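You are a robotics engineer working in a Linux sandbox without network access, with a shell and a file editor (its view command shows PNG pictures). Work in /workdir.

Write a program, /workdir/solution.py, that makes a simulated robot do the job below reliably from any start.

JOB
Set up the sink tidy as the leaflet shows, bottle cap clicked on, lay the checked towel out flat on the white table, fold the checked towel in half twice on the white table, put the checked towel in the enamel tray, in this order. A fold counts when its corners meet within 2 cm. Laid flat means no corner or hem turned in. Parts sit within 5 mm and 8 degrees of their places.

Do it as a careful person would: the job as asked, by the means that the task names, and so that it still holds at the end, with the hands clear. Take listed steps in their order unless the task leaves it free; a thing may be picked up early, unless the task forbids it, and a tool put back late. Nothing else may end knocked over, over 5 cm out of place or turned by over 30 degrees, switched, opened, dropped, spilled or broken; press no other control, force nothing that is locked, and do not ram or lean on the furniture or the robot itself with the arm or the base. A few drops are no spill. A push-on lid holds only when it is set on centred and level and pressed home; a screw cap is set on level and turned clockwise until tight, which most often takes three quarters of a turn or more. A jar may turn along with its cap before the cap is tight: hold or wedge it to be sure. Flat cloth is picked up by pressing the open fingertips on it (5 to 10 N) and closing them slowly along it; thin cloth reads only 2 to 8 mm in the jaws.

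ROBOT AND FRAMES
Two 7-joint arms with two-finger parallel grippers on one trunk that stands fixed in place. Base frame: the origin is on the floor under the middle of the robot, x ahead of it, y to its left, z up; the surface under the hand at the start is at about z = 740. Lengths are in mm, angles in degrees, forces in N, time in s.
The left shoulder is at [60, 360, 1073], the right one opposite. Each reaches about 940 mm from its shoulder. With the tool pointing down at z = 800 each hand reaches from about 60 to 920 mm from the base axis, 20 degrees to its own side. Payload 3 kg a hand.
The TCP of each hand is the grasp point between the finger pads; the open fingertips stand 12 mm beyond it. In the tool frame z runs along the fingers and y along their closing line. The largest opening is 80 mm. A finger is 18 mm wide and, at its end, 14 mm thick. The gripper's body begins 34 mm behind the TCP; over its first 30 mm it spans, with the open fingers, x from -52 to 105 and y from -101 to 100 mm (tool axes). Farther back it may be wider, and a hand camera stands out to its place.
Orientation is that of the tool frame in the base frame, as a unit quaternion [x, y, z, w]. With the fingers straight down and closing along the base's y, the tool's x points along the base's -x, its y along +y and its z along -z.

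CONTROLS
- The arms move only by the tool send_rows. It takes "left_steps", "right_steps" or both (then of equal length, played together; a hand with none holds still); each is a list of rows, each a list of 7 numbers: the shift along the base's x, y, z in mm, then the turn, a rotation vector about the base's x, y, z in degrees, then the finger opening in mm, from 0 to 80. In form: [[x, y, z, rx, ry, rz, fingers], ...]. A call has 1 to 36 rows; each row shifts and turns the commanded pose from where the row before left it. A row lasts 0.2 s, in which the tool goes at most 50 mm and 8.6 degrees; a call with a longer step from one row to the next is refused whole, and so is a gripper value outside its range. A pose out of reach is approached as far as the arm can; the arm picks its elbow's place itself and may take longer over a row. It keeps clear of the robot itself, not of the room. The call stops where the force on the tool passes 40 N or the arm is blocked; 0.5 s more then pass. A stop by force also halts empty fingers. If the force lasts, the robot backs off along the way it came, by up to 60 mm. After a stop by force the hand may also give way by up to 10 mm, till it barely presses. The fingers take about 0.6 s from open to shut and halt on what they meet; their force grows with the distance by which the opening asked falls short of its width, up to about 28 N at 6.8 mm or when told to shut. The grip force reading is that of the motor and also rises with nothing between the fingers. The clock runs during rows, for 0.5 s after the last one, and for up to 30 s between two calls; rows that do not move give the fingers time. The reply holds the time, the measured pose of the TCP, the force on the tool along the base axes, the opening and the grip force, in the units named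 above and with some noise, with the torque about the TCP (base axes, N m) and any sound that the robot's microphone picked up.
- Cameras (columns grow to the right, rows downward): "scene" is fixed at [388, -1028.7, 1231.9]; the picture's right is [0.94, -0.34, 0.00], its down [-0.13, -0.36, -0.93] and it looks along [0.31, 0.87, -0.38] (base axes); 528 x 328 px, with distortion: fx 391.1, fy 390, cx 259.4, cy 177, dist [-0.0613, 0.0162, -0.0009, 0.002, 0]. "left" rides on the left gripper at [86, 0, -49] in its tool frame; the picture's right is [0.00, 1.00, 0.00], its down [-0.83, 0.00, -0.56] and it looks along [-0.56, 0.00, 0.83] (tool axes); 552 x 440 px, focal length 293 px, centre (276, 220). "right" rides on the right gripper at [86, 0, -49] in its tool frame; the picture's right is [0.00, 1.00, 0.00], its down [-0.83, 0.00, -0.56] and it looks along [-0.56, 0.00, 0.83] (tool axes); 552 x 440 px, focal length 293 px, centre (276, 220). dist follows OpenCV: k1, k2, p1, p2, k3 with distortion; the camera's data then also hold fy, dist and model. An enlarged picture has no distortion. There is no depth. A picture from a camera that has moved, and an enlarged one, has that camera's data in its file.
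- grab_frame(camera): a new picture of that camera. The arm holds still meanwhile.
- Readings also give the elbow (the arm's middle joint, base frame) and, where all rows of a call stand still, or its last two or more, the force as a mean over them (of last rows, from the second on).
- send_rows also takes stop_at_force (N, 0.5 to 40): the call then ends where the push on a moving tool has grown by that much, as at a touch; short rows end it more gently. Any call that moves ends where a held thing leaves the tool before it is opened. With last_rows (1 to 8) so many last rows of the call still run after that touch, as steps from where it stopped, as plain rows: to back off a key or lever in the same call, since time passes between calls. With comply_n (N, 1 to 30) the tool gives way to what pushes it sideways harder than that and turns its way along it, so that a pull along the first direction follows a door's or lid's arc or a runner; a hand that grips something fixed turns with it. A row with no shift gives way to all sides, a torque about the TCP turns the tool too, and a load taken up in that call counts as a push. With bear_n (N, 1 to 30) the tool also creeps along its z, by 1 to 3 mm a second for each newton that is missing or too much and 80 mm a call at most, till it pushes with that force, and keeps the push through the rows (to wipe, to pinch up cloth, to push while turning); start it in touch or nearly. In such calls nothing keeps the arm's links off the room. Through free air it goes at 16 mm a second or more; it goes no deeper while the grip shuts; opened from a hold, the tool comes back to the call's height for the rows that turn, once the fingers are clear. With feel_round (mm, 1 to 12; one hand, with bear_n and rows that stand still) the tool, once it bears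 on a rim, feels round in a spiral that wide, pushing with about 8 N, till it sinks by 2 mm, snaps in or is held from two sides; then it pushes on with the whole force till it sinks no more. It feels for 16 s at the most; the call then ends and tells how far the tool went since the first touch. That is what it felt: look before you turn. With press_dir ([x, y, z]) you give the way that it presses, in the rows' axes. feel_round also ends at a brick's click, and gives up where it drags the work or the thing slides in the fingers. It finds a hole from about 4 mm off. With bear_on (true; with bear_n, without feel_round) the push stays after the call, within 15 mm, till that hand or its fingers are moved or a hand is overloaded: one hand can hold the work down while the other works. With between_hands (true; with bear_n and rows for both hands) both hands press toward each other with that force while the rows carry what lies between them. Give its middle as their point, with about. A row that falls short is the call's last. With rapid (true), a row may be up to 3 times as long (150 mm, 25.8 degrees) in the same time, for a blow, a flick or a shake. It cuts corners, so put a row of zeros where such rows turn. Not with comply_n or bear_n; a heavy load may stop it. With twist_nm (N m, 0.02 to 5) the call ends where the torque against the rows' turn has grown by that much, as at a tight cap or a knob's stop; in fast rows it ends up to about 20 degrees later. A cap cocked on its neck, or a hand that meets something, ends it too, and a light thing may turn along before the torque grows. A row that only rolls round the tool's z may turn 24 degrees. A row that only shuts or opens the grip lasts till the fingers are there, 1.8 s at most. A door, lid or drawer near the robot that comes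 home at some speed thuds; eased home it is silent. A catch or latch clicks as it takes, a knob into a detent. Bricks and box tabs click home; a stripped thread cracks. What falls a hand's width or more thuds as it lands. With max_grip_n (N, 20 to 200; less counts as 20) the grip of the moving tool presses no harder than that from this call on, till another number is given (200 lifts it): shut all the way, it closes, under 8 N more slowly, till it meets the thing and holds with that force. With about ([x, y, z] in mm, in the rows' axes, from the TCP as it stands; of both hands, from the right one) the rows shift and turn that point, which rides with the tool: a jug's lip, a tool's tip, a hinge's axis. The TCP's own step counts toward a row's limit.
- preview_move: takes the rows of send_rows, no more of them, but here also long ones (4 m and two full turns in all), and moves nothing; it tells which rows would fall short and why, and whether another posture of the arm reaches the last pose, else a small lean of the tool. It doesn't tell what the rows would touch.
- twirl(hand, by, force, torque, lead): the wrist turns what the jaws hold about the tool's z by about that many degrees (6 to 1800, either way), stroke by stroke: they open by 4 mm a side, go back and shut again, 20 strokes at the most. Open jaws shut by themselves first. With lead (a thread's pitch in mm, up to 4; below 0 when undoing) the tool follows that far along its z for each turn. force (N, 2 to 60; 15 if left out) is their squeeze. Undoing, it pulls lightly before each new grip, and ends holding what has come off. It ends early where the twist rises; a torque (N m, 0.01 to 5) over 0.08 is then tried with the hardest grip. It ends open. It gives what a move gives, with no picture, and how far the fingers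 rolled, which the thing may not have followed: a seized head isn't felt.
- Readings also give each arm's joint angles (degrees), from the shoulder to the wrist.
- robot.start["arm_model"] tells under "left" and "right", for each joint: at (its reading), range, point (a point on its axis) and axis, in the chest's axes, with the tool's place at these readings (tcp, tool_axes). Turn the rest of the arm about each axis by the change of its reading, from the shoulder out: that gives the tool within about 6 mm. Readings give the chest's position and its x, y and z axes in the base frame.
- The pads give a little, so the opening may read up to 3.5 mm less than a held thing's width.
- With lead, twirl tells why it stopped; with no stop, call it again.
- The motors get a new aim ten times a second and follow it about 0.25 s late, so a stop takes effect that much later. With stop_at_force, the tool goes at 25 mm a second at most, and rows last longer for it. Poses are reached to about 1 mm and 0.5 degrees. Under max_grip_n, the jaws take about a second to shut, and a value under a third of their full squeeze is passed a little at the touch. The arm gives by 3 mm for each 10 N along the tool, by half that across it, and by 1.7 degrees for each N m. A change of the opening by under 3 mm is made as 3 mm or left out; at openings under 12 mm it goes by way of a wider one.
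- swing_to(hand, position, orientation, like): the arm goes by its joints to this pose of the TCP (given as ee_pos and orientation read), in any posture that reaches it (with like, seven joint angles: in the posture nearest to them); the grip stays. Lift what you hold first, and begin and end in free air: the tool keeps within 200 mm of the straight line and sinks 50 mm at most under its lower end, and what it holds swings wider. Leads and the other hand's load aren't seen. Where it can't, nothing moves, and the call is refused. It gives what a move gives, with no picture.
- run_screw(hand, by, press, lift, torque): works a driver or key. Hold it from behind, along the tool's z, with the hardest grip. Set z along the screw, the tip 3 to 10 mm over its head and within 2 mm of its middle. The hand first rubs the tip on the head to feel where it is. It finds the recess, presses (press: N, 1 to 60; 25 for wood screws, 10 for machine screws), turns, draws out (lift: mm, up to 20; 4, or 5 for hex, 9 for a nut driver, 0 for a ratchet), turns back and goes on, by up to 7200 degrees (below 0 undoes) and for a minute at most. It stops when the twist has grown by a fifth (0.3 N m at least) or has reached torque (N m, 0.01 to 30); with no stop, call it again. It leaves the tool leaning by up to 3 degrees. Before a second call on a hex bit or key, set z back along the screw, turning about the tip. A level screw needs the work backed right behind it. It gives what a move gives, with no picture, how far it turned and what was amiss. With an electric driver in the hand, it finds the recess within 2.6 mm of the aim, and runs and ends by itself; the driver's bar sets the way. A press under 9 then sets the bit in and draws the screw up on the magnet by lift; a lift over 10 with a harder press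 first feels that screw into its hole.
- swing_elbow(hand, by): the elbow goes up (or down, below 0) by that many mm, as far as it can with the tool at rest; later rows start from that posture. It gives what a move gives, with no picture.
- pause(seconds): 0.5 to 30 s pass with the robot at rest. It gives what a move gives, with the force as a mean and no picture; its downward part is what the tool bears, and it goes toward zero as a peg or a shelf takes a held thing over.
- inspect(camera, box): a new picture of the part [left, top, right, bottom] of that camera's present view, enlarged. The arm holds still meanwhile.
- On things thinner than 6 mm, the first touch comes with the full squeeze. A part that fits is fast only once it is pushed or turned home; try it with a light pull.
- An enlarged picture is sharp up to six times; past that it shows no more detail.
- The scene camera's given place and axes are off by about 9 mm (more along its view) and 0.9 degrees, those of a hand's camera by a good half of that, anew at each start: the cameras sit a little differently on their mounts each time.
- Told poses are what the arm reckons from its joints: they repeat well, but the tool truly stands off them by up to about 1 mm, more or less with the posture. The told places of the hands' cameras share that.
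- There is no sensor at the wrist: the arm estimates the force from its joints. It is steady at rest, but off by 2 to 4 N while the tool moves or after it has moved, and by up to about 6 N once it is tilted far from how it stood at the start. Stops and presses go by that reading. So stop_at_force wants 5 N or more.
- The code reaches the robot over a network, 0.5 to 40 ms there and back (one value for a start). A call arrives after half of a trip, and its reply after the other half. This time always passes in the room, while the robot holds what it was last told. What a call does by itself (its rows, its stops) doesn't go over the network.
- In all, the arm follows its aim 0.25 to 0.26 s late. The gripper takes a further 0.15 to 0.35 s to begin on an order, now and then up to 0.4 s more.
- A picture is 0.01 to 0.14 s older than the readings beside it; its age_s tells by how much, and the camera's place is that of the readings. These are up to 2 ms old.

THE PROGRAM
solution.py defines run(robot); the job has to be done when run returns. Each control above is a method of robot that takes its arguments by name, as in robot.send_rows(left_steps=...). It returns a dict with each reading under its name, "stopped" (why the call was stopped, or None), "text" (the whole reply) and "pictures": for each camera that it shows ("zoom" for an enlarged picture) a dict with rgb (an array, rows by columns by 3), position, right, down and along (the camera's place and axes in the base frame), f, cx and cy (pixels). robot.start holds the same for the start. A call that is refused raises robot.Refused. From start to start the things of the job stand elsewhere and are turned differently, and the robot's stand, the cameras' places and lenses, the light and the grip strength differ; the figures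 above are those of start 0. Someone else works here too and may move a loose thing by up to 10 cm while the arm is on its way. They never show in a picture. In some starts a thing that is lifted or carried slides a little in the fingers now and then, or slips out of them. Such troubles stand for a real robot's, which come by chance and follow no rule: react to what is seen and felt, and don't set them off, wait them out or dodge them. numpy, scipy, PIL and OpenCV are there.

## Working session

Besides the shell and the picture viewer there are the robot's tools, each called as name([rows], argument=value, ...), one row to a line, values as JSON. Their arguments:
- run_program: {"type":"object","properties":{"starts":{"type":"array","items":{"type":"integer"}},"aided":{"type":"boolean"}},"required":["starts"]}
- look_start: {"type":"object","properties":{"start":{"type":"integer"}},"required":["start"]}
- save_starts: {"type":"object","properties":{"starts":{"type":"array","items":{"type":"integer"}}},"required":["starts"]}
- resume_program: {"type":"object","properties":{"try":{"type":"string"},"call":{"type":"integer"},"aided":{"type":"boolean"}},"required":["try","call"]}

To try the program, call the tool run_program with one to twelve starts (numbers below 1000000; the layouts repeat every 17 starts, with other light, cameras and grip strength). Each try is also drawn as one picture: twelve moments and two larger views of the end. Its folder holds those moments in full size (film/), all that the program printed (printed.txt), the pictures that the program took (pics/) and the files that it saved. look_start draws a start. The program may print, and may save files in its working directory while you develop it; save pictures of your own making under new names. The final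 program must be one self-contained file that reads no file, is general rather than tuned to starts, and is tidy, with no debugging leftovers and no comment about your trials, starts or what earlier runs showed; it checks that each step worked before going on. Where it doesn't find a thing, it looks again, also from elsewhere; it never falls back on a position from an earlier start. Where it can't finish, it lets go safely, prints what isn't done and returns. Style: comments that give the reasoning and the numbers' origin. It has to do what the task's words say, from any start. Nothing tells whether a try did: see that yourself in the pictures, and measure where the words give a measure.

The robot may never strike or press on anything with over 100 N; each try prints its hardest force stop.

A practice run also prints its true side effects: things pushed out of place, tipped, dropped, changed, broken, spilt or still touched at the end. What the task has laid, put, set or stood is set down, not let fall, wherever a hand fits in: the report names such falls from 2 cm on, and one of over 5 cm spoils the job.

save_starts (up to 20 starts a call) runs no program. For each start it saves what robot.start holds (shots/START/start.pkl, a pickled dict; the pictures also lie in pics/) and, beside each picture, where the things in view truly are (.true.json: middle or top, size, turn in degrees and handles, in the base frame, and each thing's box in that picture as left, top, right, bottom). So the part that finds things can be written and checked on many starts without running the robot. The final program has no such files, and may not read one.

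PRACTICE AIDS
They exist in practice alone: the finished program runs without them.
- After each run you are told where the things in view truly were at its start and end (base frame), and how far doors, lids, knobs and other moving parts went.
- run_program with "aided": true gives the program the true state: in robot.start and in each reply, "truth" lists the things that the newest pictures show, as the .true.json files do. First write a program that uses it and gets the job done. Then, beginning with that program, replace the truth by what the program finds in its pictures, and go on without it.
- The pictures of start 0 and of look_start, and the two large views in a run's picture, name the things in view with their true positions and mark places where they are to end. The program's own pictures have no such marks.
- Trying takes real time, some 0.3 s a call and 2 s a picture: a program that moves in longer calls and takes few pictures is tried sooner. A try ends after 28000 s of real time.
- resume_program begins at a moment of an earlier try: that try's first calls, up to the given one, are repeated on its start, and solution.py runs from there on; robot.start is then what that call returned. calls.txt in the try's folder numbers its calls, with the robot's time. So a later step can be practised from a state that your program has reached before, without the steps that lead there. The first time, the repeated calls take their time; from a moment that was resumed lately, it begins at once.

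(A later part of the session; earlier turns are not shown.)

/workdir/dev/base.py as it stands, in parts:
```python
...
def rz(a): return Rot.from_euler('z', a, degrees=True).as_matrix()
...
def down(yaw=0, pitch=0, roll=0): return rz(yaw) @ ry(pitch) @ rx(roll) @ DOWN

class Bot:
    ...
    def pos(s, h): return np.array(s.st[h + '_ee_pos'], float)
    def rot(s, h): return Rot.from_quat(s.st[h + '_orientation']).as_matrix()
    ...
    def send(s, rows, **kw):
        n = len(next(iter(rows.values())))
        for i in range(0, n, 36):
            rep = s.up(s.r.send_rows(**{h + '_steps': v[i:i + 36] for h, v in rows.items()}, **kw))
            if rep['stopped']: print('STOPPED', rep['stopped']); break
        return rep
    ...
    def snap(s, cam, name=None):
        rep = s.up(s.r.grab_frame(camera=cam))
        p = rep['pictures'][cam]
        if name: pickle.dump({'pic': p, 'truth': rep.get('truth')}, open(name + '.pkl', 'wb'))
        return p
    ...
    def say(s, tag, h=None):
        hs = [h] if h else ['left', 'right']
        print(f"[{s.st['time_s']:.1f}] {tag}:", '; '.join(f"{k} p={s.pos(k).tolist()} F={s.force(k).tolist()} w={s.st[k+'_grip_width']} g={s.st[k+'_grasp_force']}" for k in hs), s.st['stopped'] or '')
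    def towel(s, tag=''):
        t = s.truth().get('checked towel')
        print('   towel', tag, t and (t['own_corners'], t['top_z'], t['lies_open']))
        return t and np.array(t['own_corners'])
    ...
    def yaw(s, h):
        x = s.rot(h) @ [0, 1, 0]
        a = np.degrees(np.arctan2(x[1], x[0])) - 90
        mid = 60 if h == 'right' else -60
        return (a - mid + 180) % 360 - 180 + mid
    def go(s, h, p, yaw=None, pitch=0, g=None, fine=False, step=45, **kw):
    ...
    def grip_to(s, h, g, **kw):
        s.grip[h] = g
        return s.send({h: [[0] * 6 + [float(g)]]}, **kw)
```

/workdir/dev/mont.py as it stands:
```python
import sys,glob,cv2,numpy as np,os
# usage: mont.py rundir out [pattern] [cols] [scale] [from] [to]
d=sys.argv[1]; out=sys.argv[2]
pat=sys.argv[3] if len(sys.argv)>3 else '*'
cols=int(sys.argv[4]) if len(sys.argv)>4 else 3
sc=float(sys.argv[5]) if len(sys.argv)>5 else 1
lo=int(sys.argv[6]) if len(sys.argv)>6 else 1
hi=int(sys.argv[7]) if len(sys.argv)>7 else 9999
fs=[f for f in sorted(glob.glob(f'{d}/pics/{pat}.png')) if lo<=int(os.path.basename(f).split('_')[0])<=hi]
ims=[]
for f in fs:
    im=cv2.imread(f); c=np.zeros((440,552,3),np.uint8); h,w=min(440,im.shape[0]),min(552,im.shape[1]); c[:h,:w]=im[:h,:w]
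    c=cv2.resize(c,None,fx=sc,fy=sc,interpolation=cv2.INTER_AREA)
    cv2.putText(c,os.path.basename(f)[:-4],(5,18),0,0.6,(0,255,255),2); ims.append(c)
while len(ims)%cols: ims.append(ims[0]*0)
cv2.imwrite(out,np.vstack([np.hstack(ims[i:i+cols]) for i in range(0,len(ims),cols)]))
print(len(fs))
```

View /workdir/tmp/a.png

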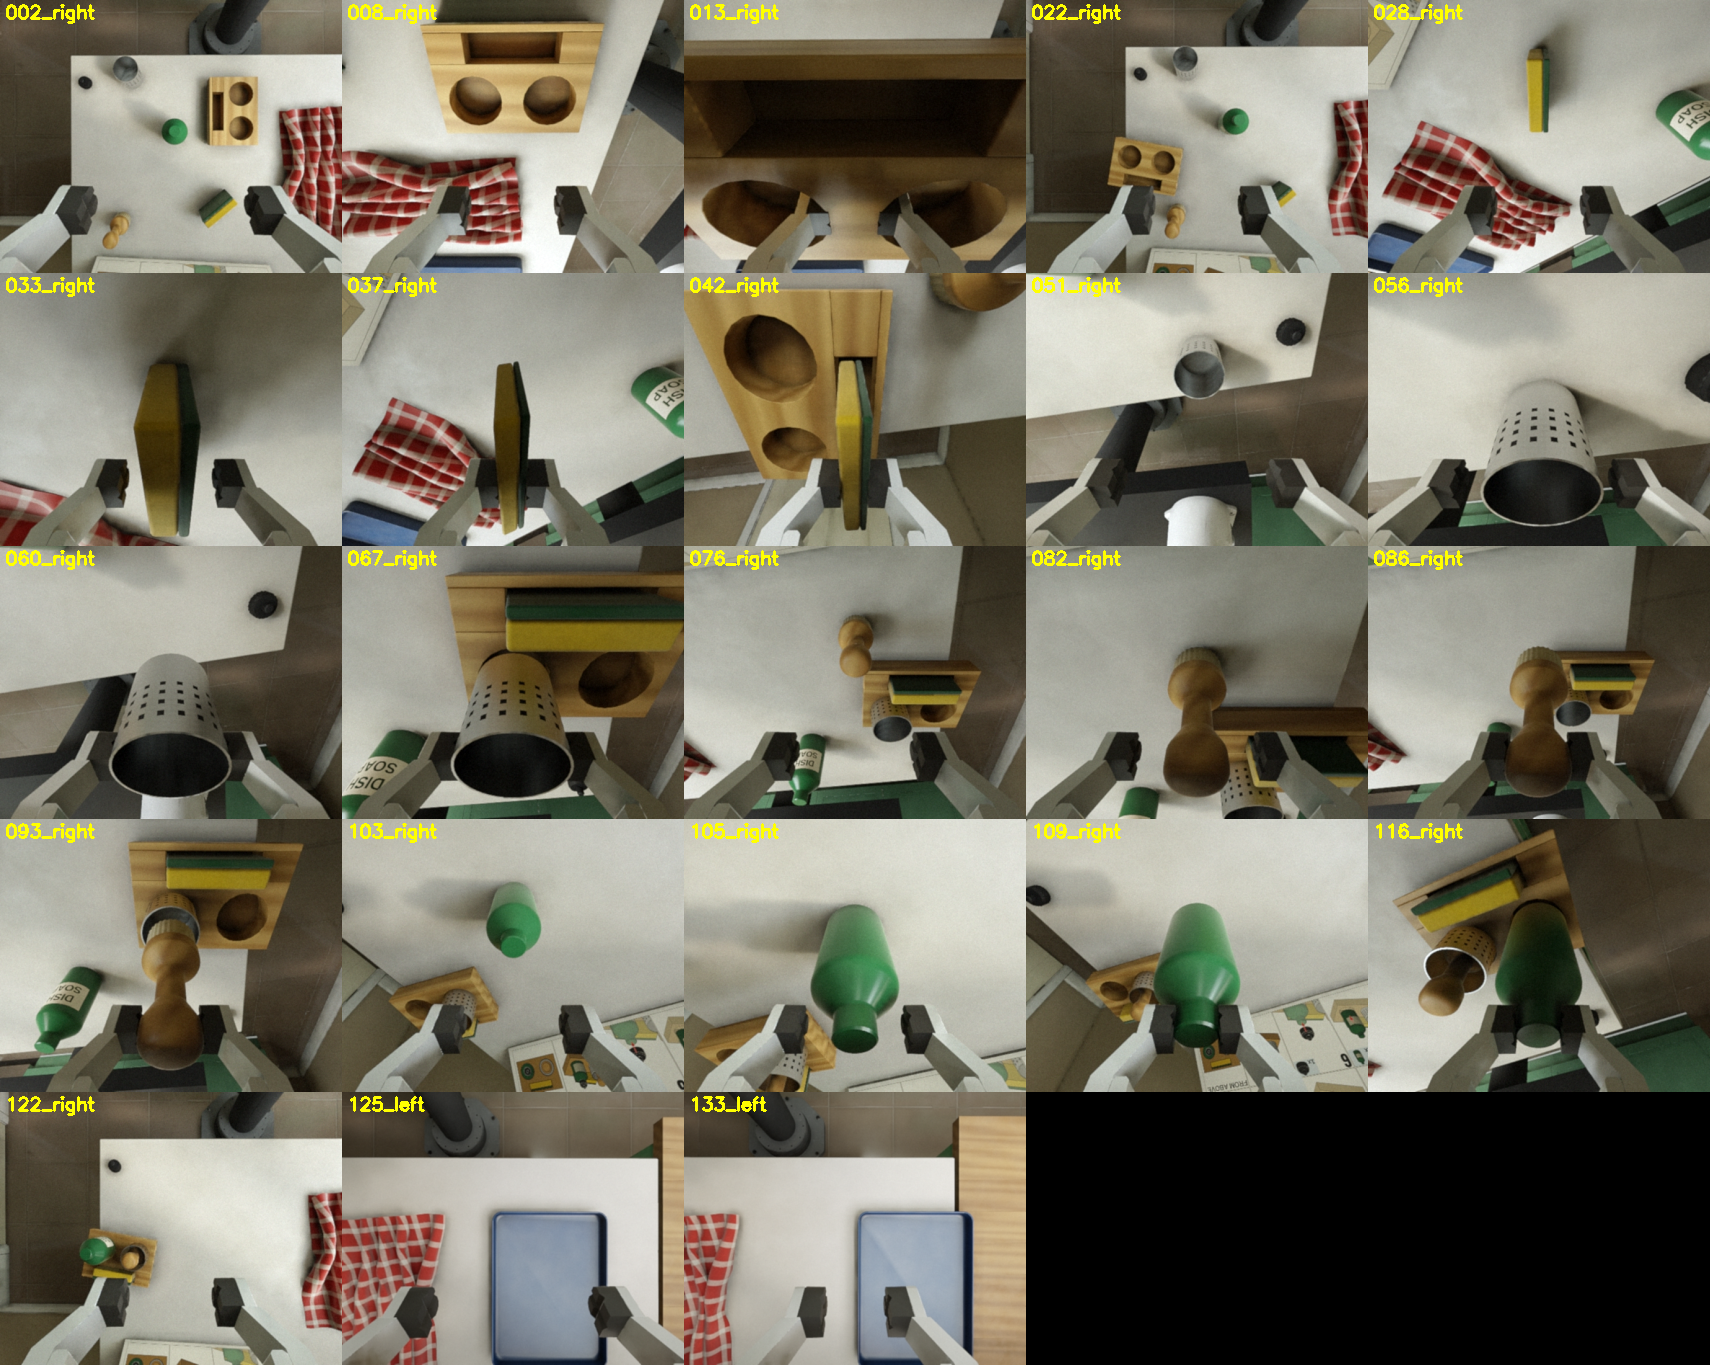

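```bash
cd /workdir; cat >> dev/base.py <<'EOF'
    def path(s, h, p, yaw, pitch, n):
        y0 = s.yaw(h); R0 = s.rot(h); p0 = s.pos(h); p = np.array(p, float)
        T0 = rz(-y0) @ R0; T1 = down(0, pitch)
        w = Rot.from_matrix(T1 @ T0.T).as_rotvec(degrees=True)
        if n is None: return np.linalg.norm(p - p0), np.hypot(abs(yaw - y0), np.linalg.norm(w))
        rows = []; Rp = R0
        for i in range(1, n + 1):
            R = rz(y0 + (yaw - y0) * i / n) @ Rot.from_rotvec(w * i / n, degrees=True).as_matrix() @ T0
            rows.append([*map(float, (p - p0) / n), *map(float, Rot.from_matrix(R @ Rp.T).as_rotvec(degrees=True)), float(s.grip[h])]); Rp = R
        return rows
    def both(s, L, R, step=45, **kw):
        T = {'left': L, 'right': R}
        n = int(max(max(1, np.ceil(d / step), np.ceil(a / 8)) for d, a in (s.path(h, *T[h], None) for h in T)))
        return s.send({h: s.path(h, *T[h], n) for h in T}, **kw)
    def pinch2(s, h, xy, yaw, w=36, f=7, pitch=0, n=5, z=765):
        s.go(h, [*xy, 810], yaw, pitch, g=w)
        s.go(h, [*xy, z], yaw, pitch)
        s.go(h, [*xy, 745], yaw, pitch, stop_at_force=5, step=4); s.say('touch', h)
        rows = [[0] * 6 + [w]] * 2 + [[0] * 6 + [float(x)] for x in np.linspace(w, 0, n + 1)[1:]]
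        s.grip[h] = 0
        s.send({h: rows}, bear_n=f, press_dir=[0, 0, -1]); s.say('pinched', h)
    def open2(s, g):
        s.grip = {h: g for h in s.grip}
        s.send({h: [[0] * 6 + [float(g)]] * 3 for h in s.grip})
    def top(s, x, y, z=1080):
        s.both(([x + 100, y, z], 0, 34), ([500, -330, 1050], 0, 0)); s.snap('left'); return s.towel('top')
EOF
sed -i "s/print('STOPPED', rep\['stopped'\]); break/break/; s/s.st\['stopped'\] or '')/(s.st['stopped'] or '')[:70])/" dev/base.py
cat > dev/e4.py <<'EOF'
def run(robot):
    b = Bot(robot)
    b.snap('left'); c = b.towel()
    ex = c[1] - c[0]; ex = ex[:2] / np.linalg.norm(ex[:2]); ey = np.array([-ex[1], ex[0]])
    a = np.degrees(np.arctan2(ex[1], ex[0]))
    pr = c[1][:2] - 15 * ex + 25 * ey
    pl = c[2][:2] - 15 * ex - 25 * ey
    b.both(([*pl, 900], a, -25), ([700, -250, 950], a, -25))
    b.pinch2('left', pl, a, pitch=-25, w=30); b.snap('left'); b.towel()
    b.go('left', b.pos('left') + [0, 0, 40], a, -25, step=20)
    b.go('left', b.pos('left') + [-40, 110, 20], a, -25, step=20); b.snap('left'); c = b.towel()
    pr = c[1][:2] - 15 * ex + 25 * ey
    b.pinch2('right', pr, a, pitch=-25, w=30); b.snap('right'); b.towel()
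    b.go('right', b.pos('right') + [0, 0, 50], a, -25, step=20)
    yc = 50
    b.both(([720, yc + 170, 1110], 0, 0), ([720, yc - 170, 1110], 0, 0), step=25); b.snap('scene'); b.towel()
    b.both(([760, yc + 215, 1110], 0, 0), ([760, yc - 215, 1110], 0, 0), step=15); b.snap('scene'); b.towel(); b.say('hang')
    b.both(([760, yc + 215, 1060], 0, 0), ([760, yc - 215, 1060], 0, 0), step=15); b.snap('scene'); b.towel()
    b.both(([465, yc + 215, 775], 0, 0), ([465, yc - 215, 775], 0, 0), step=20); b.snap('scene'); b.towel()
    b.both(([455, yc + 215, 758], 0, 0), ([455, yc - 215, 758], 0, 0), step=10); b.snap('left'); b.towel()
    b.open2(30); b.towel()
    b.both(([455, yc + 215, 850], 0, 0), ([455, yc - 215, 850], 0, 0), step=20)
    c = b.top(620, yc)
    # first fold
    m0 = (c[0] + c[3])[:2] / 2; m1 = (c[1] + c[2])[:2] / 2
    if m0[0] > m1[0]: m0, m1 = m1, m0
    u = (m1 - m0) / np.linalg.norm(m1 - m0); a = np.degrees(np.arctan2(u[1], u[0])); v = np.array([-u[1], u[0]])
    pn, pf = m0 + 18 * u, m1 - 18 * u
    b.both(([*pf, 900], a, -15), ([*pn - [0, 100], 900], a, 0))
    b.pinch2('left', pf, a, pitch=-15, w=30); b.towel()
    b.pinch2('right', pn, a, w=30); b.towel()
    b.both(([*pf, 1010], a, -15), ([*pn, 1010], a, 0), step=15); b.snap('scene'); b.towel(); b.say('up')
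    b.both(([*pf, 1030], a, -15), ([*pn, 1030], a, 0), step=15); b.snap('scene'); b.towel(); b.say('up')
    b.both(([*pf + 120 * v, 1030], a, -15), ([*pn + 120 * v, 1030], a, 0), step=15); b.snap('scene'); b.towel(); b.say('up')
    b.both(([*pf + 120 * v, 1000], a, -15), ([*pn + 120 * v, 1000], a, 0), step=15); b.towel()
    b.both(([*pf - 110 * v, 775], a, -15), ([*pn - 110 * v, 775], a, 0), step=15); b.snap('scene'); b.towel(); b.say('up')
    b.both(([*pf - 125 * v, 762], a, -15), ([*pn - 125 * v, 762], a, 0), step=10); b.towel()
    b.open2(30); b.towel()
    b.both(([*pf - 125 * v, 900], a, -15), ([*pn - 125 * v, 900], a, 0), step=20)
    b.go('right', [500, -330, 1050], 0, 0)
    c = b.top(620, yc)
EOF
cat dev/base.py dev/e4.py > solution.py
```

```text
(no output)
```

resume_program(try="runs/005_start3", call=111, aided=true)

```text
start 3: the program ran to its end; ended at 213 s after 55 calls; force stops 0; side effects: none; picture: runs/006_start3/film.png
truly, at the start (base frame, mm): sink tidy middle [547.0, -189.0, 756.0], turned -180.0 degrees; dish sponge middle [768.0, -227.0, 769.0], turned 130.0 degrees; brush cup middle [463.0, -427.0, 773.0], turned 123.0 degrees; pot brush middle [809.0, -451.0, 790.0], turned 165.0 degrees; soap bottle middle [595.0, -325.0, 797.0], turned 81.0 degrees; bottle cap middle [475.0, -540.0, 753.0], turned -65.0 degrees; checked towel middle [700.0, 41.0, 753.0], its own corners [[542.0, -70.0, 741.0], [868.0, -70.0, 741.0], [861.0, 141.0, 743.0], [530.0, 152.0, 741.0]], 39% lying open; white table top [775.0, 20.0, 740.0], turned 90.0 degrees; towel tray top [685.0, 376.0, 744.0], turned -90.0 degrees; enamel tray middle [685.0, 376.0, 754.0], turned -90.0 degrees
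truly, at the end (base frame, mm): sink tidy middle [695.0, -522.0, 756.0], turned -100.0 degrees; dish sponge middle [729.0, -527.0, 775.0], turned -100.0 degrees; brush cup middle [687.0, -480.0, 779.0], turned 124.0 degrees; pot brush middle [687.0, -480.0, 800.0], turned 165.0 degrees; soap bottle middle [672.0, -556.0, 803.0], turned -101.0 degrees; bottle cap middle [475.0, -540.0, 753.0], turned -65.0 degrees; checked towel middle [700.0, 43.0, 751.0], its own corners [[542.0, -70.0, 741.0], [870.0, -76.0, 741.0], [862.0, 157.0, 741.0], [530.0, 151.0, 741.0]], 41% lying open; white table top [775.0, 20.0, 740.0], turned 90.0 degrees; sink tidy leaflet middle [1004.0, -308.0, 873.0], turned -93.0 degrees
([[542.0, -70.0, 741.0], [870.0, -76.0, 741.0], [862.0, 157.0, 741.0], [530.0, 151.0, 741.0]], 779.0, 0.41)
   towel  ([[542.0, -70.0, 741.0], [870.0, -76.0, 741.0], [862.0, 157.0, 741.0], [530.0, 151.0, 741.0]], 779.0, 0.41)
   towel  ([[542.0, -70.0, 741.0], [870.0, -76.0, 741.0], [862.0, 157.0, 741.0], [530.0, 151.0, 741.0]], 779.0, 0.41)
   towel top ([[542.0, -70.0, 741.0], [870.0, -76.0, 741.0], [862.0, 157.0, 741.0], [530.0, 151.0, 741.0]], 779.0, 0.41)
[187.9] touch: left p=[847.1, 41.8, 806.4] F=[0.9, 1.0, 0.2] w=30.1 g=0.1 
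[189.0] pinched: left p=[846.9, 42.4, 801.3] F=[1.3, 0.4, 1.7] w=30.1 g=0.1 
   towel  ([[542.0, -70.0, 741.0], [870.0, -76.0, 741.0], [862.0, 157.0, 741.0], [530.0, 151.0, 741.0]], 779.0, 0.41)
[192.6] touch: right p=[553.9, -54.3, 895.4] F=[1.0, -0.4, 0.5] w=30.1 g=0.1 
[194.9] pinched: right p=[554.3, -53.7, 887.1] F=[1.0, -2.1, -0.3] w=0.0 g=18.3 
   towel  ([[542.0, -70.0, 741.0], [870.0, -76.0, 741.0], [862.0, 157.0, 741.0], [530.0, 151.0, 741.0]], 779.0, 0.41)
   towel  ([[542.0, -70.0, 741.0], [870.0, -76.0, 741.0], [862.0, 157.0, 741.0], [530.0, 151.0, 741.0]], 779.0, 0.41)
[197.2] up: left p=[848.1, 41.1, 934.8] F=[1.5, 1.0, -0.5] w=0.0 g=18.4; right p=[553.9, -0.4, 957.8] F=[1.8, -1.6, 0.6] w=0.0 g=18.0 
   towel  ([[542.0, -70.0, 741.0], [870.0, -76.0, 741.0], [862.0, 157.0, 741.0], [530.0, 151.0, 741.0]], 779.0, 0.41)
[199.5] up: left p=[847.9, 40.8, 962.3] F=[0.9, 2.0, -0.1] w=0.0 g=17.7; right p=[554.2, 11.4, 978.0] F=[0.9, -1.2, -1.6] w=0.0 g=18.6 
   towel  ([[542.0, -70.0, 741.0], [870.0, -76.0, 741.0], [862.0, 157.0, 741.0], [530.0, 151.0, 741.0]], 779.0, 0.41)
[201.0] up: left p=[848.1, 95.6, 993.4] F=[1.5, 0.1, -0.9] w=0.0 g=18.6; right p=[553.8, 70.5, 997.8] F=[0.0, -2.0, -1.3] w=0.0 g=18.1 
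   towel  ([[542.0, -70.0, 741.0], [870.0, -76.0, 741.0], [862.0, 157.0, 741.0], [530.0, 151.0, 741.0]], 779.0, 0.41)
   towel  ([[542.0, -70.0, 741.0], [870.0, -76.0, 741.0], [862.0, 157.0, 741.0], [530.0, 151.0, 741.0]], 779.0, 0.41)
[206.0] up: left p=[848.0, 43.1, 889.5] F=[2.1, 1.1, 1.4] w=0.0 g=18.1; right p=[553.5, 28.2, 881.7] F=[0.8, -1.0, 0.2] w=0.0 g=17.8 
   towel  ([[542.0, -70.0, 741.0], [870.0, -76.0, 741.0], [862.0, 157.0, 741.0], [530.0, 151.0, 741.0]], 779.0, 0.41)
   towel  ([[542.0, -70.0, 741.0], [870.0, -76.0, 741.0], [862.0, 157.0, 741.0], [530.0, 151.0, 741.0]], 779.0, 0.41)
   towel top ([[542.0, -70.0, 741.0], [870.0, -76.0, 741.0], [862.0, 157.0, 741.0], [530.0, 151.0, 741.0]], 779.0, 0.41)
```

```bash
cd /workdir; d=$(ls -d runs/* | tail -1); echo $d; cut -c1-250 $d/printed.txt | sed 's/\.0\b//g' | head -90;  python3 dev/mont.py $d tmp/a.png '*' 4 0.75
```

```text
runs/006_start3
   towel  ([[542, -70, 741], [868, -70, 741], [861, 141, 743], [530, 152, 741]], 781, 0.39)
[148.2] touch: left p=[846.5, 115.9, 760.9] F=[2.3, 0.8, 3.2] w=29.9 g=0.4 stopped in row 4 (left hand): the force on the tool changed by as much
[150.5] pinched: left p=[846.2, 114.8, 760.1] F=[2.2, -0.4, 7.1] w=0 g=18.1 
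   towel  ([[542, -70, 741], [868, -70, 741], [865, 157, 746], [530, 152, 741]], 779, 0.41)
   towel  ([[542, -70, 741], [868, -70, 741], [862, 157, 741], [530, 151, 741]], 779, 0.41)
[158.5] touch: right p=[852.9, -44.1, 757.4] F=[1.8, -2.2, 2.8] w=29.7 g=0 stopped in row 4 (right hand): the force on the tool changed by as muc
[162.6] pinched: right p=[854.2, -43.6, 756.9] F=[1.2, -2, 8.6] w=0 g=18.3 
   towel  ([[542, -70, 741], [867, -75, 741], [862, 157, 741], [530, 151, 741]], 779, 0.41)
   towel  ([[542, -70, 741], [870, -76, 741], [862, 157, 741], [530, 151, 741]], 779, 0.41)
   towel  ([[542, -70, 741], [870, -76, 741], [862, 157, 741], [530, 151, 741]], 779, 0.41)
[168.6] hang: left p=[759.2, 264.9, 1110.1] F=[0.7, 1.1, 0.4] w=0 g=18.3; right p=[759.5, -164.7, 1110.4] F=[-0.3, -0.7, -0.7] w=0 g=18.6 
   towel  ([[542, -70, 741], [870, -76, 741], [862, 157, 741], [530, 151, 741]], 779, 0.41)
   towel  ([[542, -70, 741], [870, -76, 741], [862, 157, 741], [530, 151, 741]], 779, 0.41)
   towel  ([[542, -70, 741], [870, -76, 741], [862, 157, 741], [530, 151, 741]], 779, 0.41)
   towel  ([[542, -70, 741], [870, -76, 741], [862, 157, 741], [530, 151, 741]], 779, 0.41)
   towel top ([[542, -70, 741], [870, -76, 741], [862, 157, 741], [530, 151, 741]], 779, 0.41)
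[187.9] touch: left p=[847.1, 41.8, 806.4] F=[0.9, 1, 0.2] w=30.1 g=0.1 
[189] pinched: left p=[846.9, 42.4, 801.3] F=[1.3, 0.4, 1.7] w=30.1 g=0.1 
   towel  ([[542, -70, 741], [870, -76, 741], [862, 157, 741], [530, 151, 741]], 779, 0.41)
[192.6] touch: right p=[553.9, -54.3, 895.4] F=[1, -0.4, 0.5] w=30.1 g=0.1 
[194.9] pinched: right p=[554.3, -53.7, 887.1] F=[1, -2.1, -0.3] w=0 g=18.3 
   towel  ([[542, -70, 741], [870, -76, 741], [862, 157, 741], [530, 151, 741]], 779, 0.41)
   towel  ([[542, -70, 741], [870, -76, 741], [862, 157, 741], [530, 151, 741]], 779, 0.41)
[197.2] up: left p=[848.1, 41.1, 934.8] F=[1.5, 1, -0.5] w=0 g=18.4; right p=[553.9, -0.4, 957.8] F=[1.8, -1.6, 0.6] w=0 g=18 
   towel  ([[542, -70, 741], [870, -76, 741], [862, 157, 741], [530, 151, 741]], 779, 0.41)
[199.5] up: left p=[847.9, 40.8, 962.3] F=[0.9, 2, -0.1] w=0 g=17.7; right p=[554.2, 11.4, 978] F=[0.9, -1.2, -1.6] w=0 g=18.6 
   towel  ([[542, -70, 741], [870, -76, 741], [862, 157, 741], [530, 151, 741]], 779, 0.41)
[201] up: left p=[848.1, 95.6, 993.4] F=[1.5, 0.1, -0.9] w=0 g=18.6; right p=[553.8, 70.5, 997.8] F=[0, -2, -1.3] w=0 g=18.1 
   towel  ([[542, -70, 741], [870, -76, 741], [862, 157, 741], [530, 151, 741]], 779, 0.41)
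   towel  ([[542, -70, 741], [870, -76, 741], [862, 157, 741], [530, 151, 741]], 779, 0.41)
[206] up: left p=[848, 43.1, 889.5] F=[2.1, 1.1, 1.4] w=0 g=18.1; right p=[553.5, 28.2, 881.7] F=[0.8, -1, 0.2] w=0 g=17.8 
   towel  ([[542, -70, 741], [870, -76, 741], [862, 157, 741], [530, 151, 741]], 779, 0.41)
   towel  ([[542, -70, 741], [870, -76, 741], [862, 157, 741], [530, 151, 741]], 779, 0.41)
   towel top ([[542, -70, 741], [870, -76, 741], [862, 157, 741], [530, 151, 741]], 779, 0.41)
16
```

View /workdir/tmp/a.png

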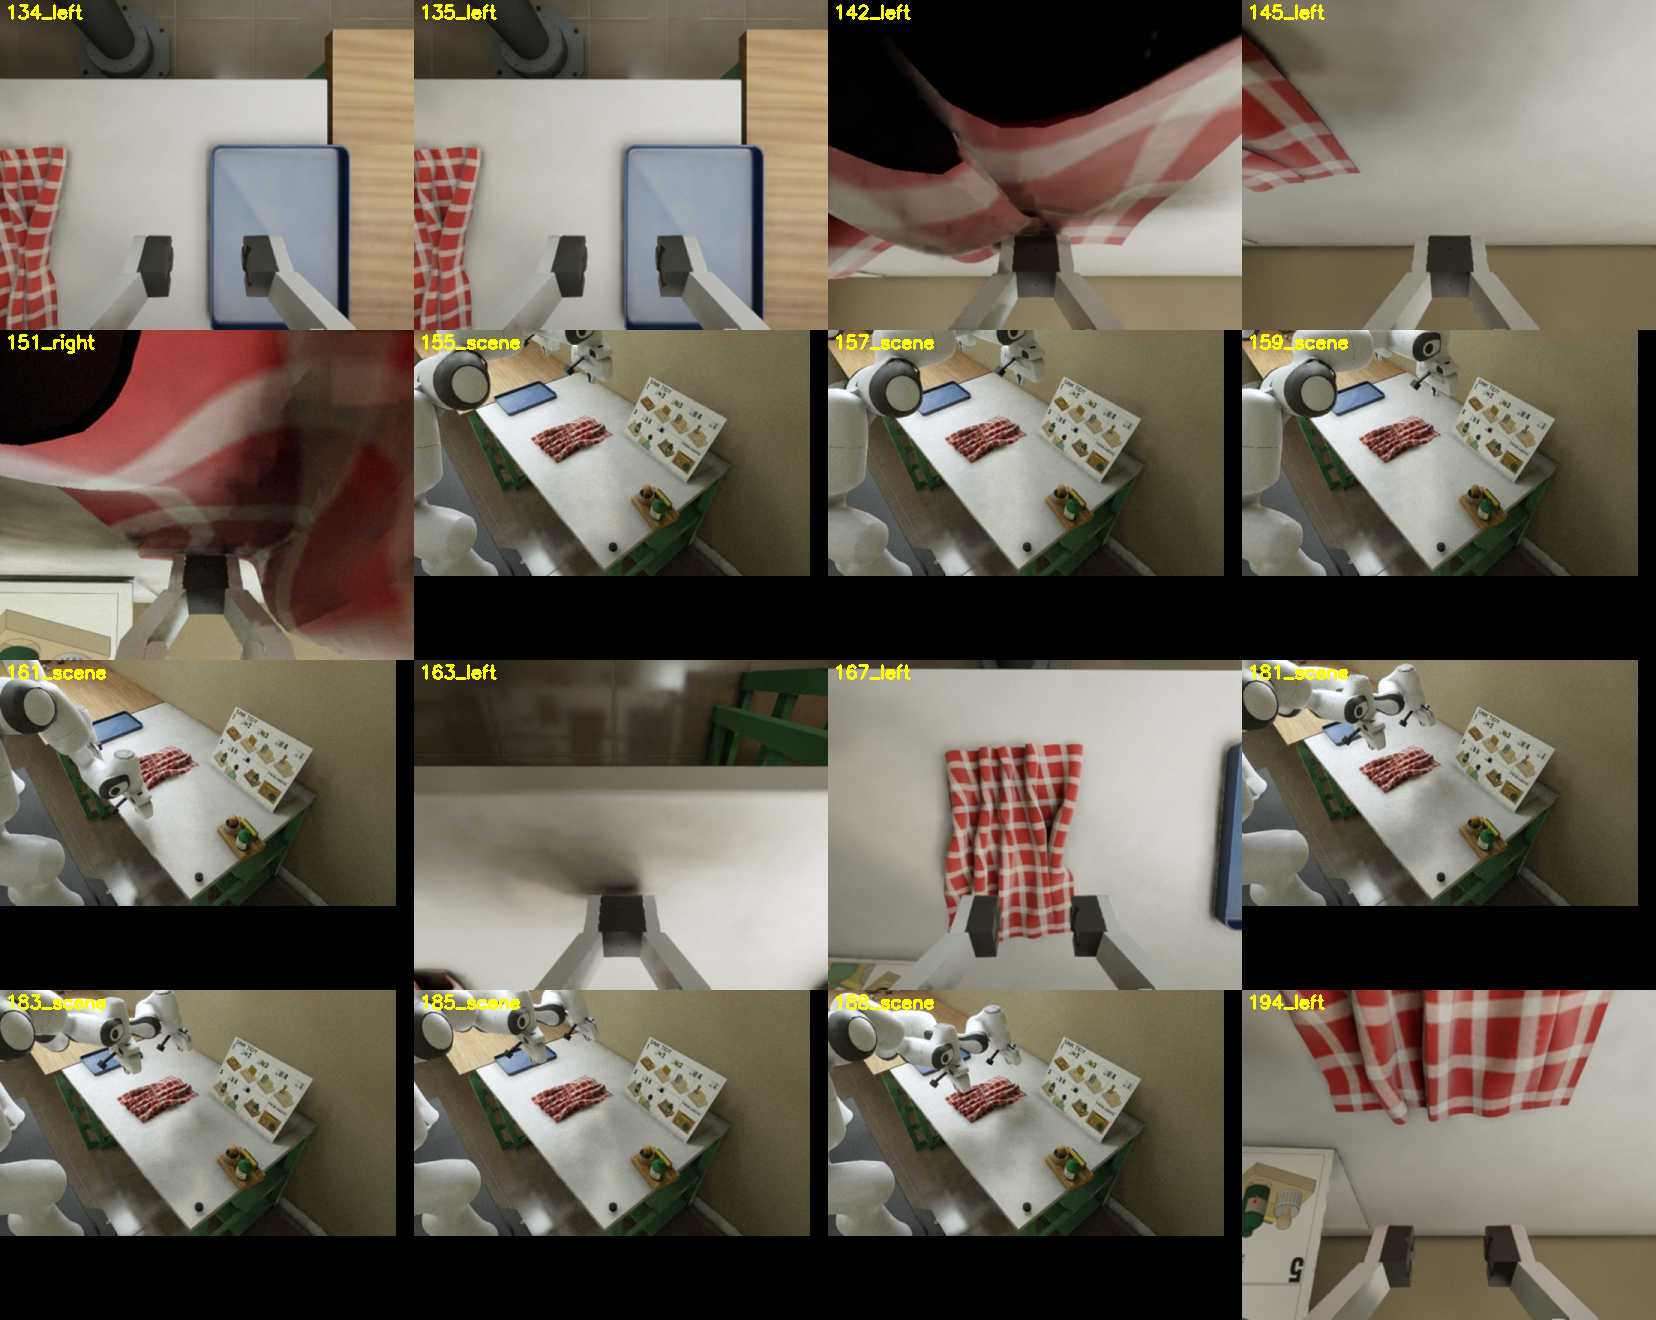

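```bash
cd /workdir; cat > dev/e5.py <<'EOF'
def run(robot):
    b = Bot(robot)
    b.both(([520, 250, 1000], -90, 0), ([520, -250, 1000], 90, 0))
    first = True
    for cx, cy in ((480, 50), (660, 0), (660, 150), (560, -50)):
        for d in (135, 220, 300):
            out = []
            for ang in (-90, -60, -45, -30, 0, 30, 45, 60, 90):
                u = rz(ang)[:2, :2] @ [0, 1]
                L = [*(np.array([cx, cy]) + u * d / 2), 760]; R = [*(np.array([cx, cy]) - u * d / 2), 760]
                rep = robot.preview_move(left_steps=b.path('left', L, ang - 90, 0, 4), right_steps=b.path('right', R, ang + 90, 0, 4))
                if first: print(rep); first = False
                print(cx, cy, d, ang, '|', rep['text'].replace('\n', ' / ')[:420])
EOF
cat dev/base.py dev/e5.py > solution.py
```

```text
(no output)
```

run_program(starts=[3])

```text
start 3: the program ran to its end; ended at 4 s after 109 calls; force stops 0; side effects: none; picture: runs/007_start3/film.png
truly, at the start (base frame, mm): sink tidy middle [547.0, -189.0, 756.0], turned -180.0 degrees; dish sponge middle [768.0, -227.0, 769.0], turned 130.0 degrees; brush cup middle [463.0, -427.0, 773.0], turned 123.0 degrees; pot brush middle [809.0, -451.0, 790.0], turned 165.0 degrees; soap bottle middle [595.0, -325.0, 797.0], turned 81.0 degrees; bottle cap middle [475.0, -540.0, 753.0], turned -65.0 degrees; checked towel middle [700.0, 41.0, 753.0], its own corners [[542.0, -70.0, 741.0], [868.0, -70.0, 741.0], [861.0, 141.0, 743.0], [530.0, 152.0, 741.0]], 39% lying open; white table top [775.0, 20.0, 740.0], turned 90.0 degrees; towel tray top [685.0, 376.0, 744.0], turned -90.0 degrees; enamel tray middle [685.0, 376.0, 754.0], turned -90.0 degrees
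truly, at the end (base frame, mm): sink tidy middle [547.0, -189.0, 756.0], turned -180.0 degrees; dish sponge middle [768.0, -227.0, 769.0], turned 130.0 degrees; brush cup middle [463.0, -427.0, 773.0], turned 123.0 degrees; pot brush middle [809.0, -451.0, 790.0], turned 165.0 degrees; soap bottle middle [595.0, -325.0, 797.0], turned 81.0 degrees; bottle cap middle [475.0, -540.0, 753.0], turned -65.0 degrees; checked towel middle [700.0, 41.0, 753.0], its own corners [[542.0, -70.0, 741.0], [868.0, -70.0, 741.0], [861.0, 141.0, 743.0], [530.0, 152.0, 741.0]], 39% lying open; white table top [775.0, 20.0, 740.0], turned 90.0 degrees; towel tray top [685.0, 376.0, 744.0], turned -90.0 degrees; enamel tray middle [685.0, 376.0, 754.0], turned -90.0 degrees
ch
660 150 300 45 | right hand would fall short: row 4 (row 4: the arm is stretched; short by 16.0 mm and 2.0 degrees; no clear posture reaches the last pose from here; it does with the tool turned by [21.0, -21.0, 0.0] degrees about the base axes)
660 150 300 60 | right hand would fall short: row 4 (row 4: the arm is stretched; short by 57.0 mm and 7.0 degrees; no clear posture reaches the last pose from here)
660 150 300 90 | right hand would fall short: row 4 (row 4: the arm is stretched; short by 121.0 mm and 20.0 degrees; no clear posture reaches the last pose from here)
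560 -50 135 -90 | left hand would fall short: row 4 (row 4: the arm would meet the other arm; short by 37.0 mm and 8.0 degrees; another posture of the arm reaches the last pose) / right hand would fall short: row 4 (row 4: the arm would meet the other arm; short by 19.0 mm and 5.0 degrees; another posture of the arm reaches the last pose)
560 -50 135 -60 | every row is in reach
560 -50 135 -45 | every row is in reach
560 -50 135 -30 | every row is in reach
560 -50 135 0 | every row is in reach
560 -50 135 30 | left hand would fall short: row 4 (row 4: the arm would meet the other arm; short by 4.0 mm and 0.0 degrees; another posture of the arm reaches the last pose)
560 -50 135 45 | left hand would fall short: row 4 (row 4: the arm would meet the other arm; short by 23.0 mm and 3.0 degrees; another posture of the arm reaches the last pose)
560 -50 135 60 | every row is in reach
560 -50 135 90 | left hand would fall short: row 3, 4 (row 3: the arm would meet the other arm; short by 5.0 mm and 1.0 degrees; another posture of the arm reaches the last pose)
560 -50 220 -90 | every row is in reach
560 -50 220 -60 | every row is in reach
560 -50 220 -45 | every row is in reach
560 -50 220 -30 | every row is in reach
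560 -50 220 0 | every row is in reach
560 -50 220 30 | every row is in reach
560 -50 220 45 | every row is in reach
560 -50 220 60 | every row is in reach
560 -50 220 90 | left hand would fall short: row 4 (row 4: the arm would meet the other arm; short by 84.0 mm and 19.0 degrees; another posture of the arm reaches the last pose)
560 -50 300 -90 | every row is in reach
560 -50 300 -60 | every row is in reach
560 -50 300 -45 | every row is in reach
560 -50 300 -30 | every row is in reach
560 -50 300 0 | every row is in reach
560 -50 300 30 | every row is in reach
560 -50 300 45 | every row is in reach
560 -50 300 60 | every row is in reach
560 -50 300 90 | every row is in reach
```

```bash
cd /workdir; python3 - <<'EOF'
import re
L=open('runs/007_start3/printed.txt').read().split('\n')
print(L[0][:600])
tab={}
for l in L[1:]:
    if '|' not in l: continue
    k,t=l.split('|'); k=k.split()
    s='ok' if 'every row' in t else ''.join(('M' if 'meet' in m else 'S' if 'stretched' in m else 'J')+re.search(r'short by (\d+)',m).group(1) for m in t.split('/') if 'short by' in m)
    tab.setdefault(tuple(k[:3]),[]).append(s)
print(' '*22+''.join(f'{a:>9}' for a in (-90, -60, -45, -30, 0, 30, 45, 60, 90)))
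for k,v in tab.items(): print(f'{" ".join(k):22}'+''.join(f'{a:>9}' for a in v))
EOF
```

```text
{'stopped': None, 'text': 'left hand would fall short: row 4 (row 4: the arm would meet the other arm; short by 23.0 mm and 7.0 degrees; another posture of the arm reaches the last pose)\nright hand would fall short: row 4 (row 4: the arm would meet the other arm; short by 22.0 mm and 5.0 degrees; another posture of the arm reaches the last pose)', 'left hand would fall short': 'row 4 (row 4: the arm would meet the other arm; short by 23.0 mm and 7.0 degrees; another posture of the arm reaches the last pose)', 'right hand would fall short': 'row 4 (row 4: the arm would meet the other arm; shor
                            -90      -60      -45      -30        0       30       45       60       90
480 50 135               M23M22       ok       ok       ok       ok       ok       ok      M28    M8M20
480 50 220                   ok       ok       ok       ok       ok       ok       ok       ok      M40
480 50 300                   ok       ok       ok       ok       ok       ok       ok       ok       ok
660 0 135                M46M41      M12       ok       ok       ok       M8      M22       M9   M41M52
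660 0 220                    ok       ok       ok       ok       ok       ok       ok       ok      M75
660 0 300                   S38       ok       ok       ok       ok       ok       ok       ok    M4S36
660 150 135              M46M76    M8M20       ok       ok       ok       ok       ok   M12M21      M76
660 150 220                 M23       ok       ok       ok       ok       ok       S5      S37   M48S86
660 150 300                  ok       ok       ok       ok       ok       ok      S16      S57     S121
560 -50 135              M37M19       ok       ok       ok       ok       M4      M23       ok       M5
560 -50 220                  ok       ok       ok       ok       ok       ok       ok       ok      M84
560 -50 300                  ok       ok       ok       ok       ok       ok       ok       ok       ok
```

```bash
cd /workdir; python3 - <<'EOF'
s=open('dev/base.py').read()
s=s.replace("            if rep['stopped']: break","            if 'short' in rep['text']: print('SHORT', [l for l in rep['text'].split('\\n') if 'short' in l])\n            if rep['stopped']: break")
s=s.replace("        s.send({h: rows}, bear_n=f, press_dir=[0, 0, -1]); s.say('pinched', h)","        s.send({h: rows}, bear_n=f, press_dir=[0, 0, -1]); s.say('pinched', h)\n        if s.st[h + '_grip_width'] < 0.5: s.snap(h); raise SystemExit('no cloth')")
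s=s.replace("s.both(([x + 100, y, z], 0, 34), ([500, -330, 1050], 0, 0))","s.go('right', [500, -330, 1050], 90, 0); s.go('left', [x + 80, y, z], 0, 34)")
open('dev/base.py','w').write(s)
EOF
cat > dev/e4.py <<'EOF'
def run(robot):
    try: run2(robot)
    except SystemExit as e: print(e)
def run2(robot):
    b = Bot(robot)
    c = b.towel()
    ex = c[1] - c[0]; ex = ex[:2] / np.linalg.norm(ex[:2]); ey = np.array([-ex[1], ex[0]])
    a = np.degrees(np.arctan2(ex[1], ex[0]))
    pr = c[1][:2] - 15 * ex + 25 * ey
    pl = c[2][:2] - 15 * ex - 25 * ey
    b.both(([*pl, 900], a - 180, 25), ([700, -250, 950], a + 180, 25))
    b.pinch2('left', pl, a - 180, pitch=25, w=30); b.snap('left'); b.towel()
    b.go('left', b.pos('left') + [0, 0, 40], a - 180, 25, step=20)
    b.go('left', b.pos('left') + [-40, 110, 20], a - 180, 25, step=20); b.snap('left'); c = b.towel()
    pr = c[1][:2] - 15 * ex + 25 * ey
    b.pinch2('right', pr, a + 180, pitch=25, w=30); b.snap('right'); b.towel()
    b.go('right', b.pos('right') + [0, 0, 50], a + 180, 25, step=20)
    yc = 100
    def two(x, z, half, step, pitch=0):
        b.both(([x, yc + half, z], -180, pitch), ([x, yc - half, z], 180, pitch), step=step); b.towel()
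    two(620, 1110, 170, 25); b.snap('scene')
    two(440, 1110, 215, 15); b.snap('scene'); b.snap('left'); b.say('hang')
    two(440, 1065, 215, 15)
    two(730, 790, 215, 20); b.snap('scene')
    two(755, 760, 215, 10); b.snap('left')
    b.open2(30); b.towel()
    two(755, 850, 215, 20)
    c = b.top(600, yc)
    # first fold
    m0 = (c[0] + c[3])[:2] / 2; m1 = (c[1] + c[2])[:2] / 2
    u = (m1 - m0) / np.linalg.norm(m1 - m0); a = np.degrees(np.arctan2(u[1], u[0])); v = np.array([-u[1], u[0]])
    pn, pf = m0 + 18 * u, m1 - 18 * u
    b.both(([*pf, 900], a - 180, 0), ([*pn - [0, 50], 900], a, 0))
    b.pinch2('left', pf, a - 180, w=30); b.towel()
    b.pinch2('right', pn, a, w=30); b.towel()
    def two(s, z, step):
        b.both(([*pf + s * v, z], a - 180, 0), ([*pn + s * v, z], a, 0), step=step); b.towel()
    two(0, 960, 15); b.snap('scene'); b.say('up')
    two(0, 1020, 15); b.snap('scene')
    two(-120, 1020, 15); b.snap('scene')
    two(-120, 1000, 15)
    two(110, 775, 15); b.snap('scene')
    two(125, 760, 10); b.snap('left')
    b.open2(30); b.towel()
    two(125, 900, 20)
    c = b.top(600, yc)
EOF
cat dev/base.py dev/e4.py > solution.py
cat > dev/last.sh <<'EOF'
#!/bin/bash
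cd /workdir; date; d=$(ls -d runs/* | tail -1); echo $d; cut -c1-${W:-250} $d/printed.txt | sed 's/\.0\b//g' | head -${N:-120};  python3 dev/mont.py $d tmp/a.png "${1:-*}" ${2:-4} ${3:-0.7} ${4:-1}
EOF
chmod +x dev/last.sh
```

```text
(no output)
```

resume_program(try="runs/005_start3", call=111, aided=true)

```text
start 3: the program ran to its end; ended at 153 s after 6 calls; force stops 0; side effects: red towel is still touched; picture: runs/008_start3/film.png
truly, at the start (base frame, mm): sink tidy middle [547.0, -189.0, 756.0], turned -180.0 degrees; dish sponge middle [768.0, -227.0, 769.0], turned 130.0 degrees; brush cup middle [463.0, -427.0, 773.0], turned 123.0 degrees; pot brush middle [809.0, -451.0, 790.0], turned 165.0 degrees; soap bottle middle [595.0, -325.0, 797.0], turned 81.0 degrees; bottle cap middle [475.0, -540.0, 753.0], turned -65.0 degrees; checked towel middle [700.0, 41.0, 753.0], its own corners [[542.0, -70.0, 741.0], [868.0, -70.0, 741.0], [861.0, 141.0, 743.0], [530.0, 152.0, 741.0]], 39% lying open; white table top [775.0, 20.0, 740.0], turned 90.0 degrees; towel tray top [685.0, 376.0, 744.0], turned -90.0 degrees; enamel tray middle [685.0, 376.0, 754.0], turned -90.0 degrees
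truly, at the end (base frame, mm): sink tidy middle [695.0, -522.0, 756.0], turned -100.0 degrees; dish sponge middle [729.0, -527.0, 775.0], turned -100.0 degrees; brush cup middle [687.0, -480.0, 779.0], turned 124.0 degrees; pot brush middle [687.0, -480.0, 800.0], turned 165.0 degrees; soap bottle middle [672.0, -556.0, 803.0], turned -101.0 degrees; bottle cap middle [475.0, -540.0, 753.0], turned -65.0 degrees; checked towel middle [700.0, 44.0, 751.0], its own corners [[542.0, -70.0, 741.0], [868.0, -70.0, 741.0], [864.0, 158.0, 748.0], [530.0, 151.0, 741.0]], 42% lying open; sink tidy leaflet middle [1004.0, -308.0, 873.0], turned -93.0 degrees; enamel tray middle [685.0, 525.0, 754.0], turned -90.0 degrees
   towel  ([[542.0, -70.0, 741.0], [868.0, -70.0, 741.0], [861.0, 141.0, 743.0], [530.0, 152.0, 741.0]], 781.0, 0.39)
[149.5] touch: left p=[846.3, 115.9, 760.6] F=[3.2, 0.9, 1.9] w=29.9 g=0.1 stopped in row 4 (left hand): the force on the tool changed by as much
[152.6] pinched: left p=[846.3, 115.2, 760.0] F=[0.9, 0.3, 6.9] w=0.0 g=18.1 
no cloth
```

```bash
/workdir/dev/last.sh
```

```text
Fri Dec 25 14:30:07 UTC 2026
runs/008_start3
   towel  ([[542, -70, 741], [868, -70, 741], [861, 141, 743], [530, 152, 741]], 781, 0.39)
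[149.5] touch: left p=[846.3, 115.9, 760.6] F=[3.2, 0.9, 1.9] w=29.9 g=0.1 stopped in row 4 (left hand): the force on the tool changed by as much
[152.6] pinched: left p=[846.3, 115.2, 760] F=[0.9, 0.3, 6.9] w=0 g=18.1 
no cloth
2
```

View /workdir/tmp/a.png

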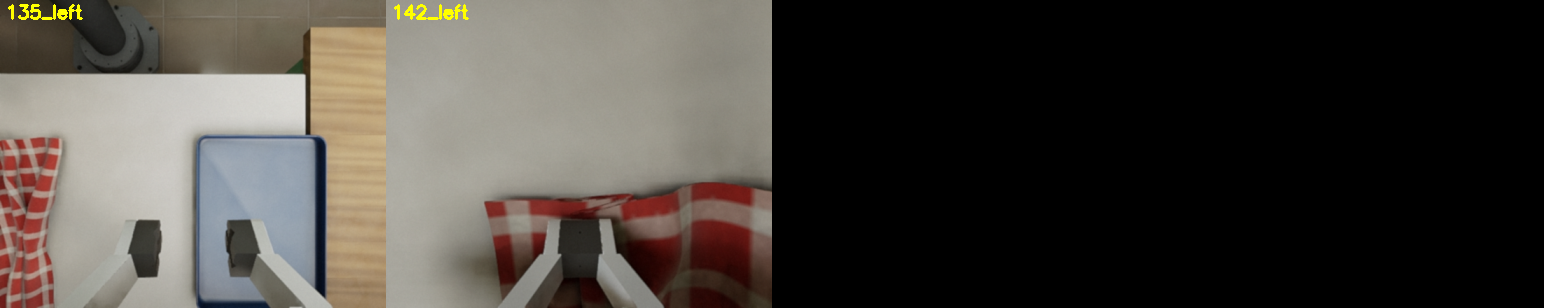

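```bash
cd /workdir; sed -i "s/        if s.st\[h + '_grip_width'\] < 0.5: s.snap(h); raise SystemExit('no cloth')/        if must and s.st[h + '_grip_width'] < 0.5: s.snap(h); raise SystemExit('no cloth')/; s/n=5, z=765):/n=10, z=765, must=True):/" dev/base.py
cat > dev/e6.py <<'EOF'
def run(robot):
    b = Bot(robot)
    b.both(([600, 400, 1000], 0, 0), ([600, -100, 950], 90, 0))
    for yaw, pitch, w, n, f in ((180, 0, 30, 5, 7), (180, 0, 36, 10, 7), (180, 25, 36, 10, 7), (180, 15, 36, 10, 7), (180, 25, 50, 14, 9), (90, 0, 30, 5, 7), (90, 0, 24, 3, 6), (90, 0, 36, 1, 7)):
        c = b.towel()
        p = c[0][:2] + ([15, 25] if yaw == 180 else [25, 15])
        print('----', yaw, pitch, w, n, f)
        b.pinch2('right', p, yaw, pitch=pitch, w=w, n=n, f=f, must=False)
        b.go('right', b.pos('right') + [0, 0, 25], yaw, pitch, step=15); b.say('up', 'right'); b.snap('right'); b.towel()
        b.go('right', b.pos('right') - [0, 10, 20], yaw, pitch, step=15); b.grip_to('right', w)
        b.go('right', b.pos('right') + [0, 0, 50], yaw, pitch)
EOF
cat dev/base.py dev/e6.py > solution.py
```

```text
(no output)
```

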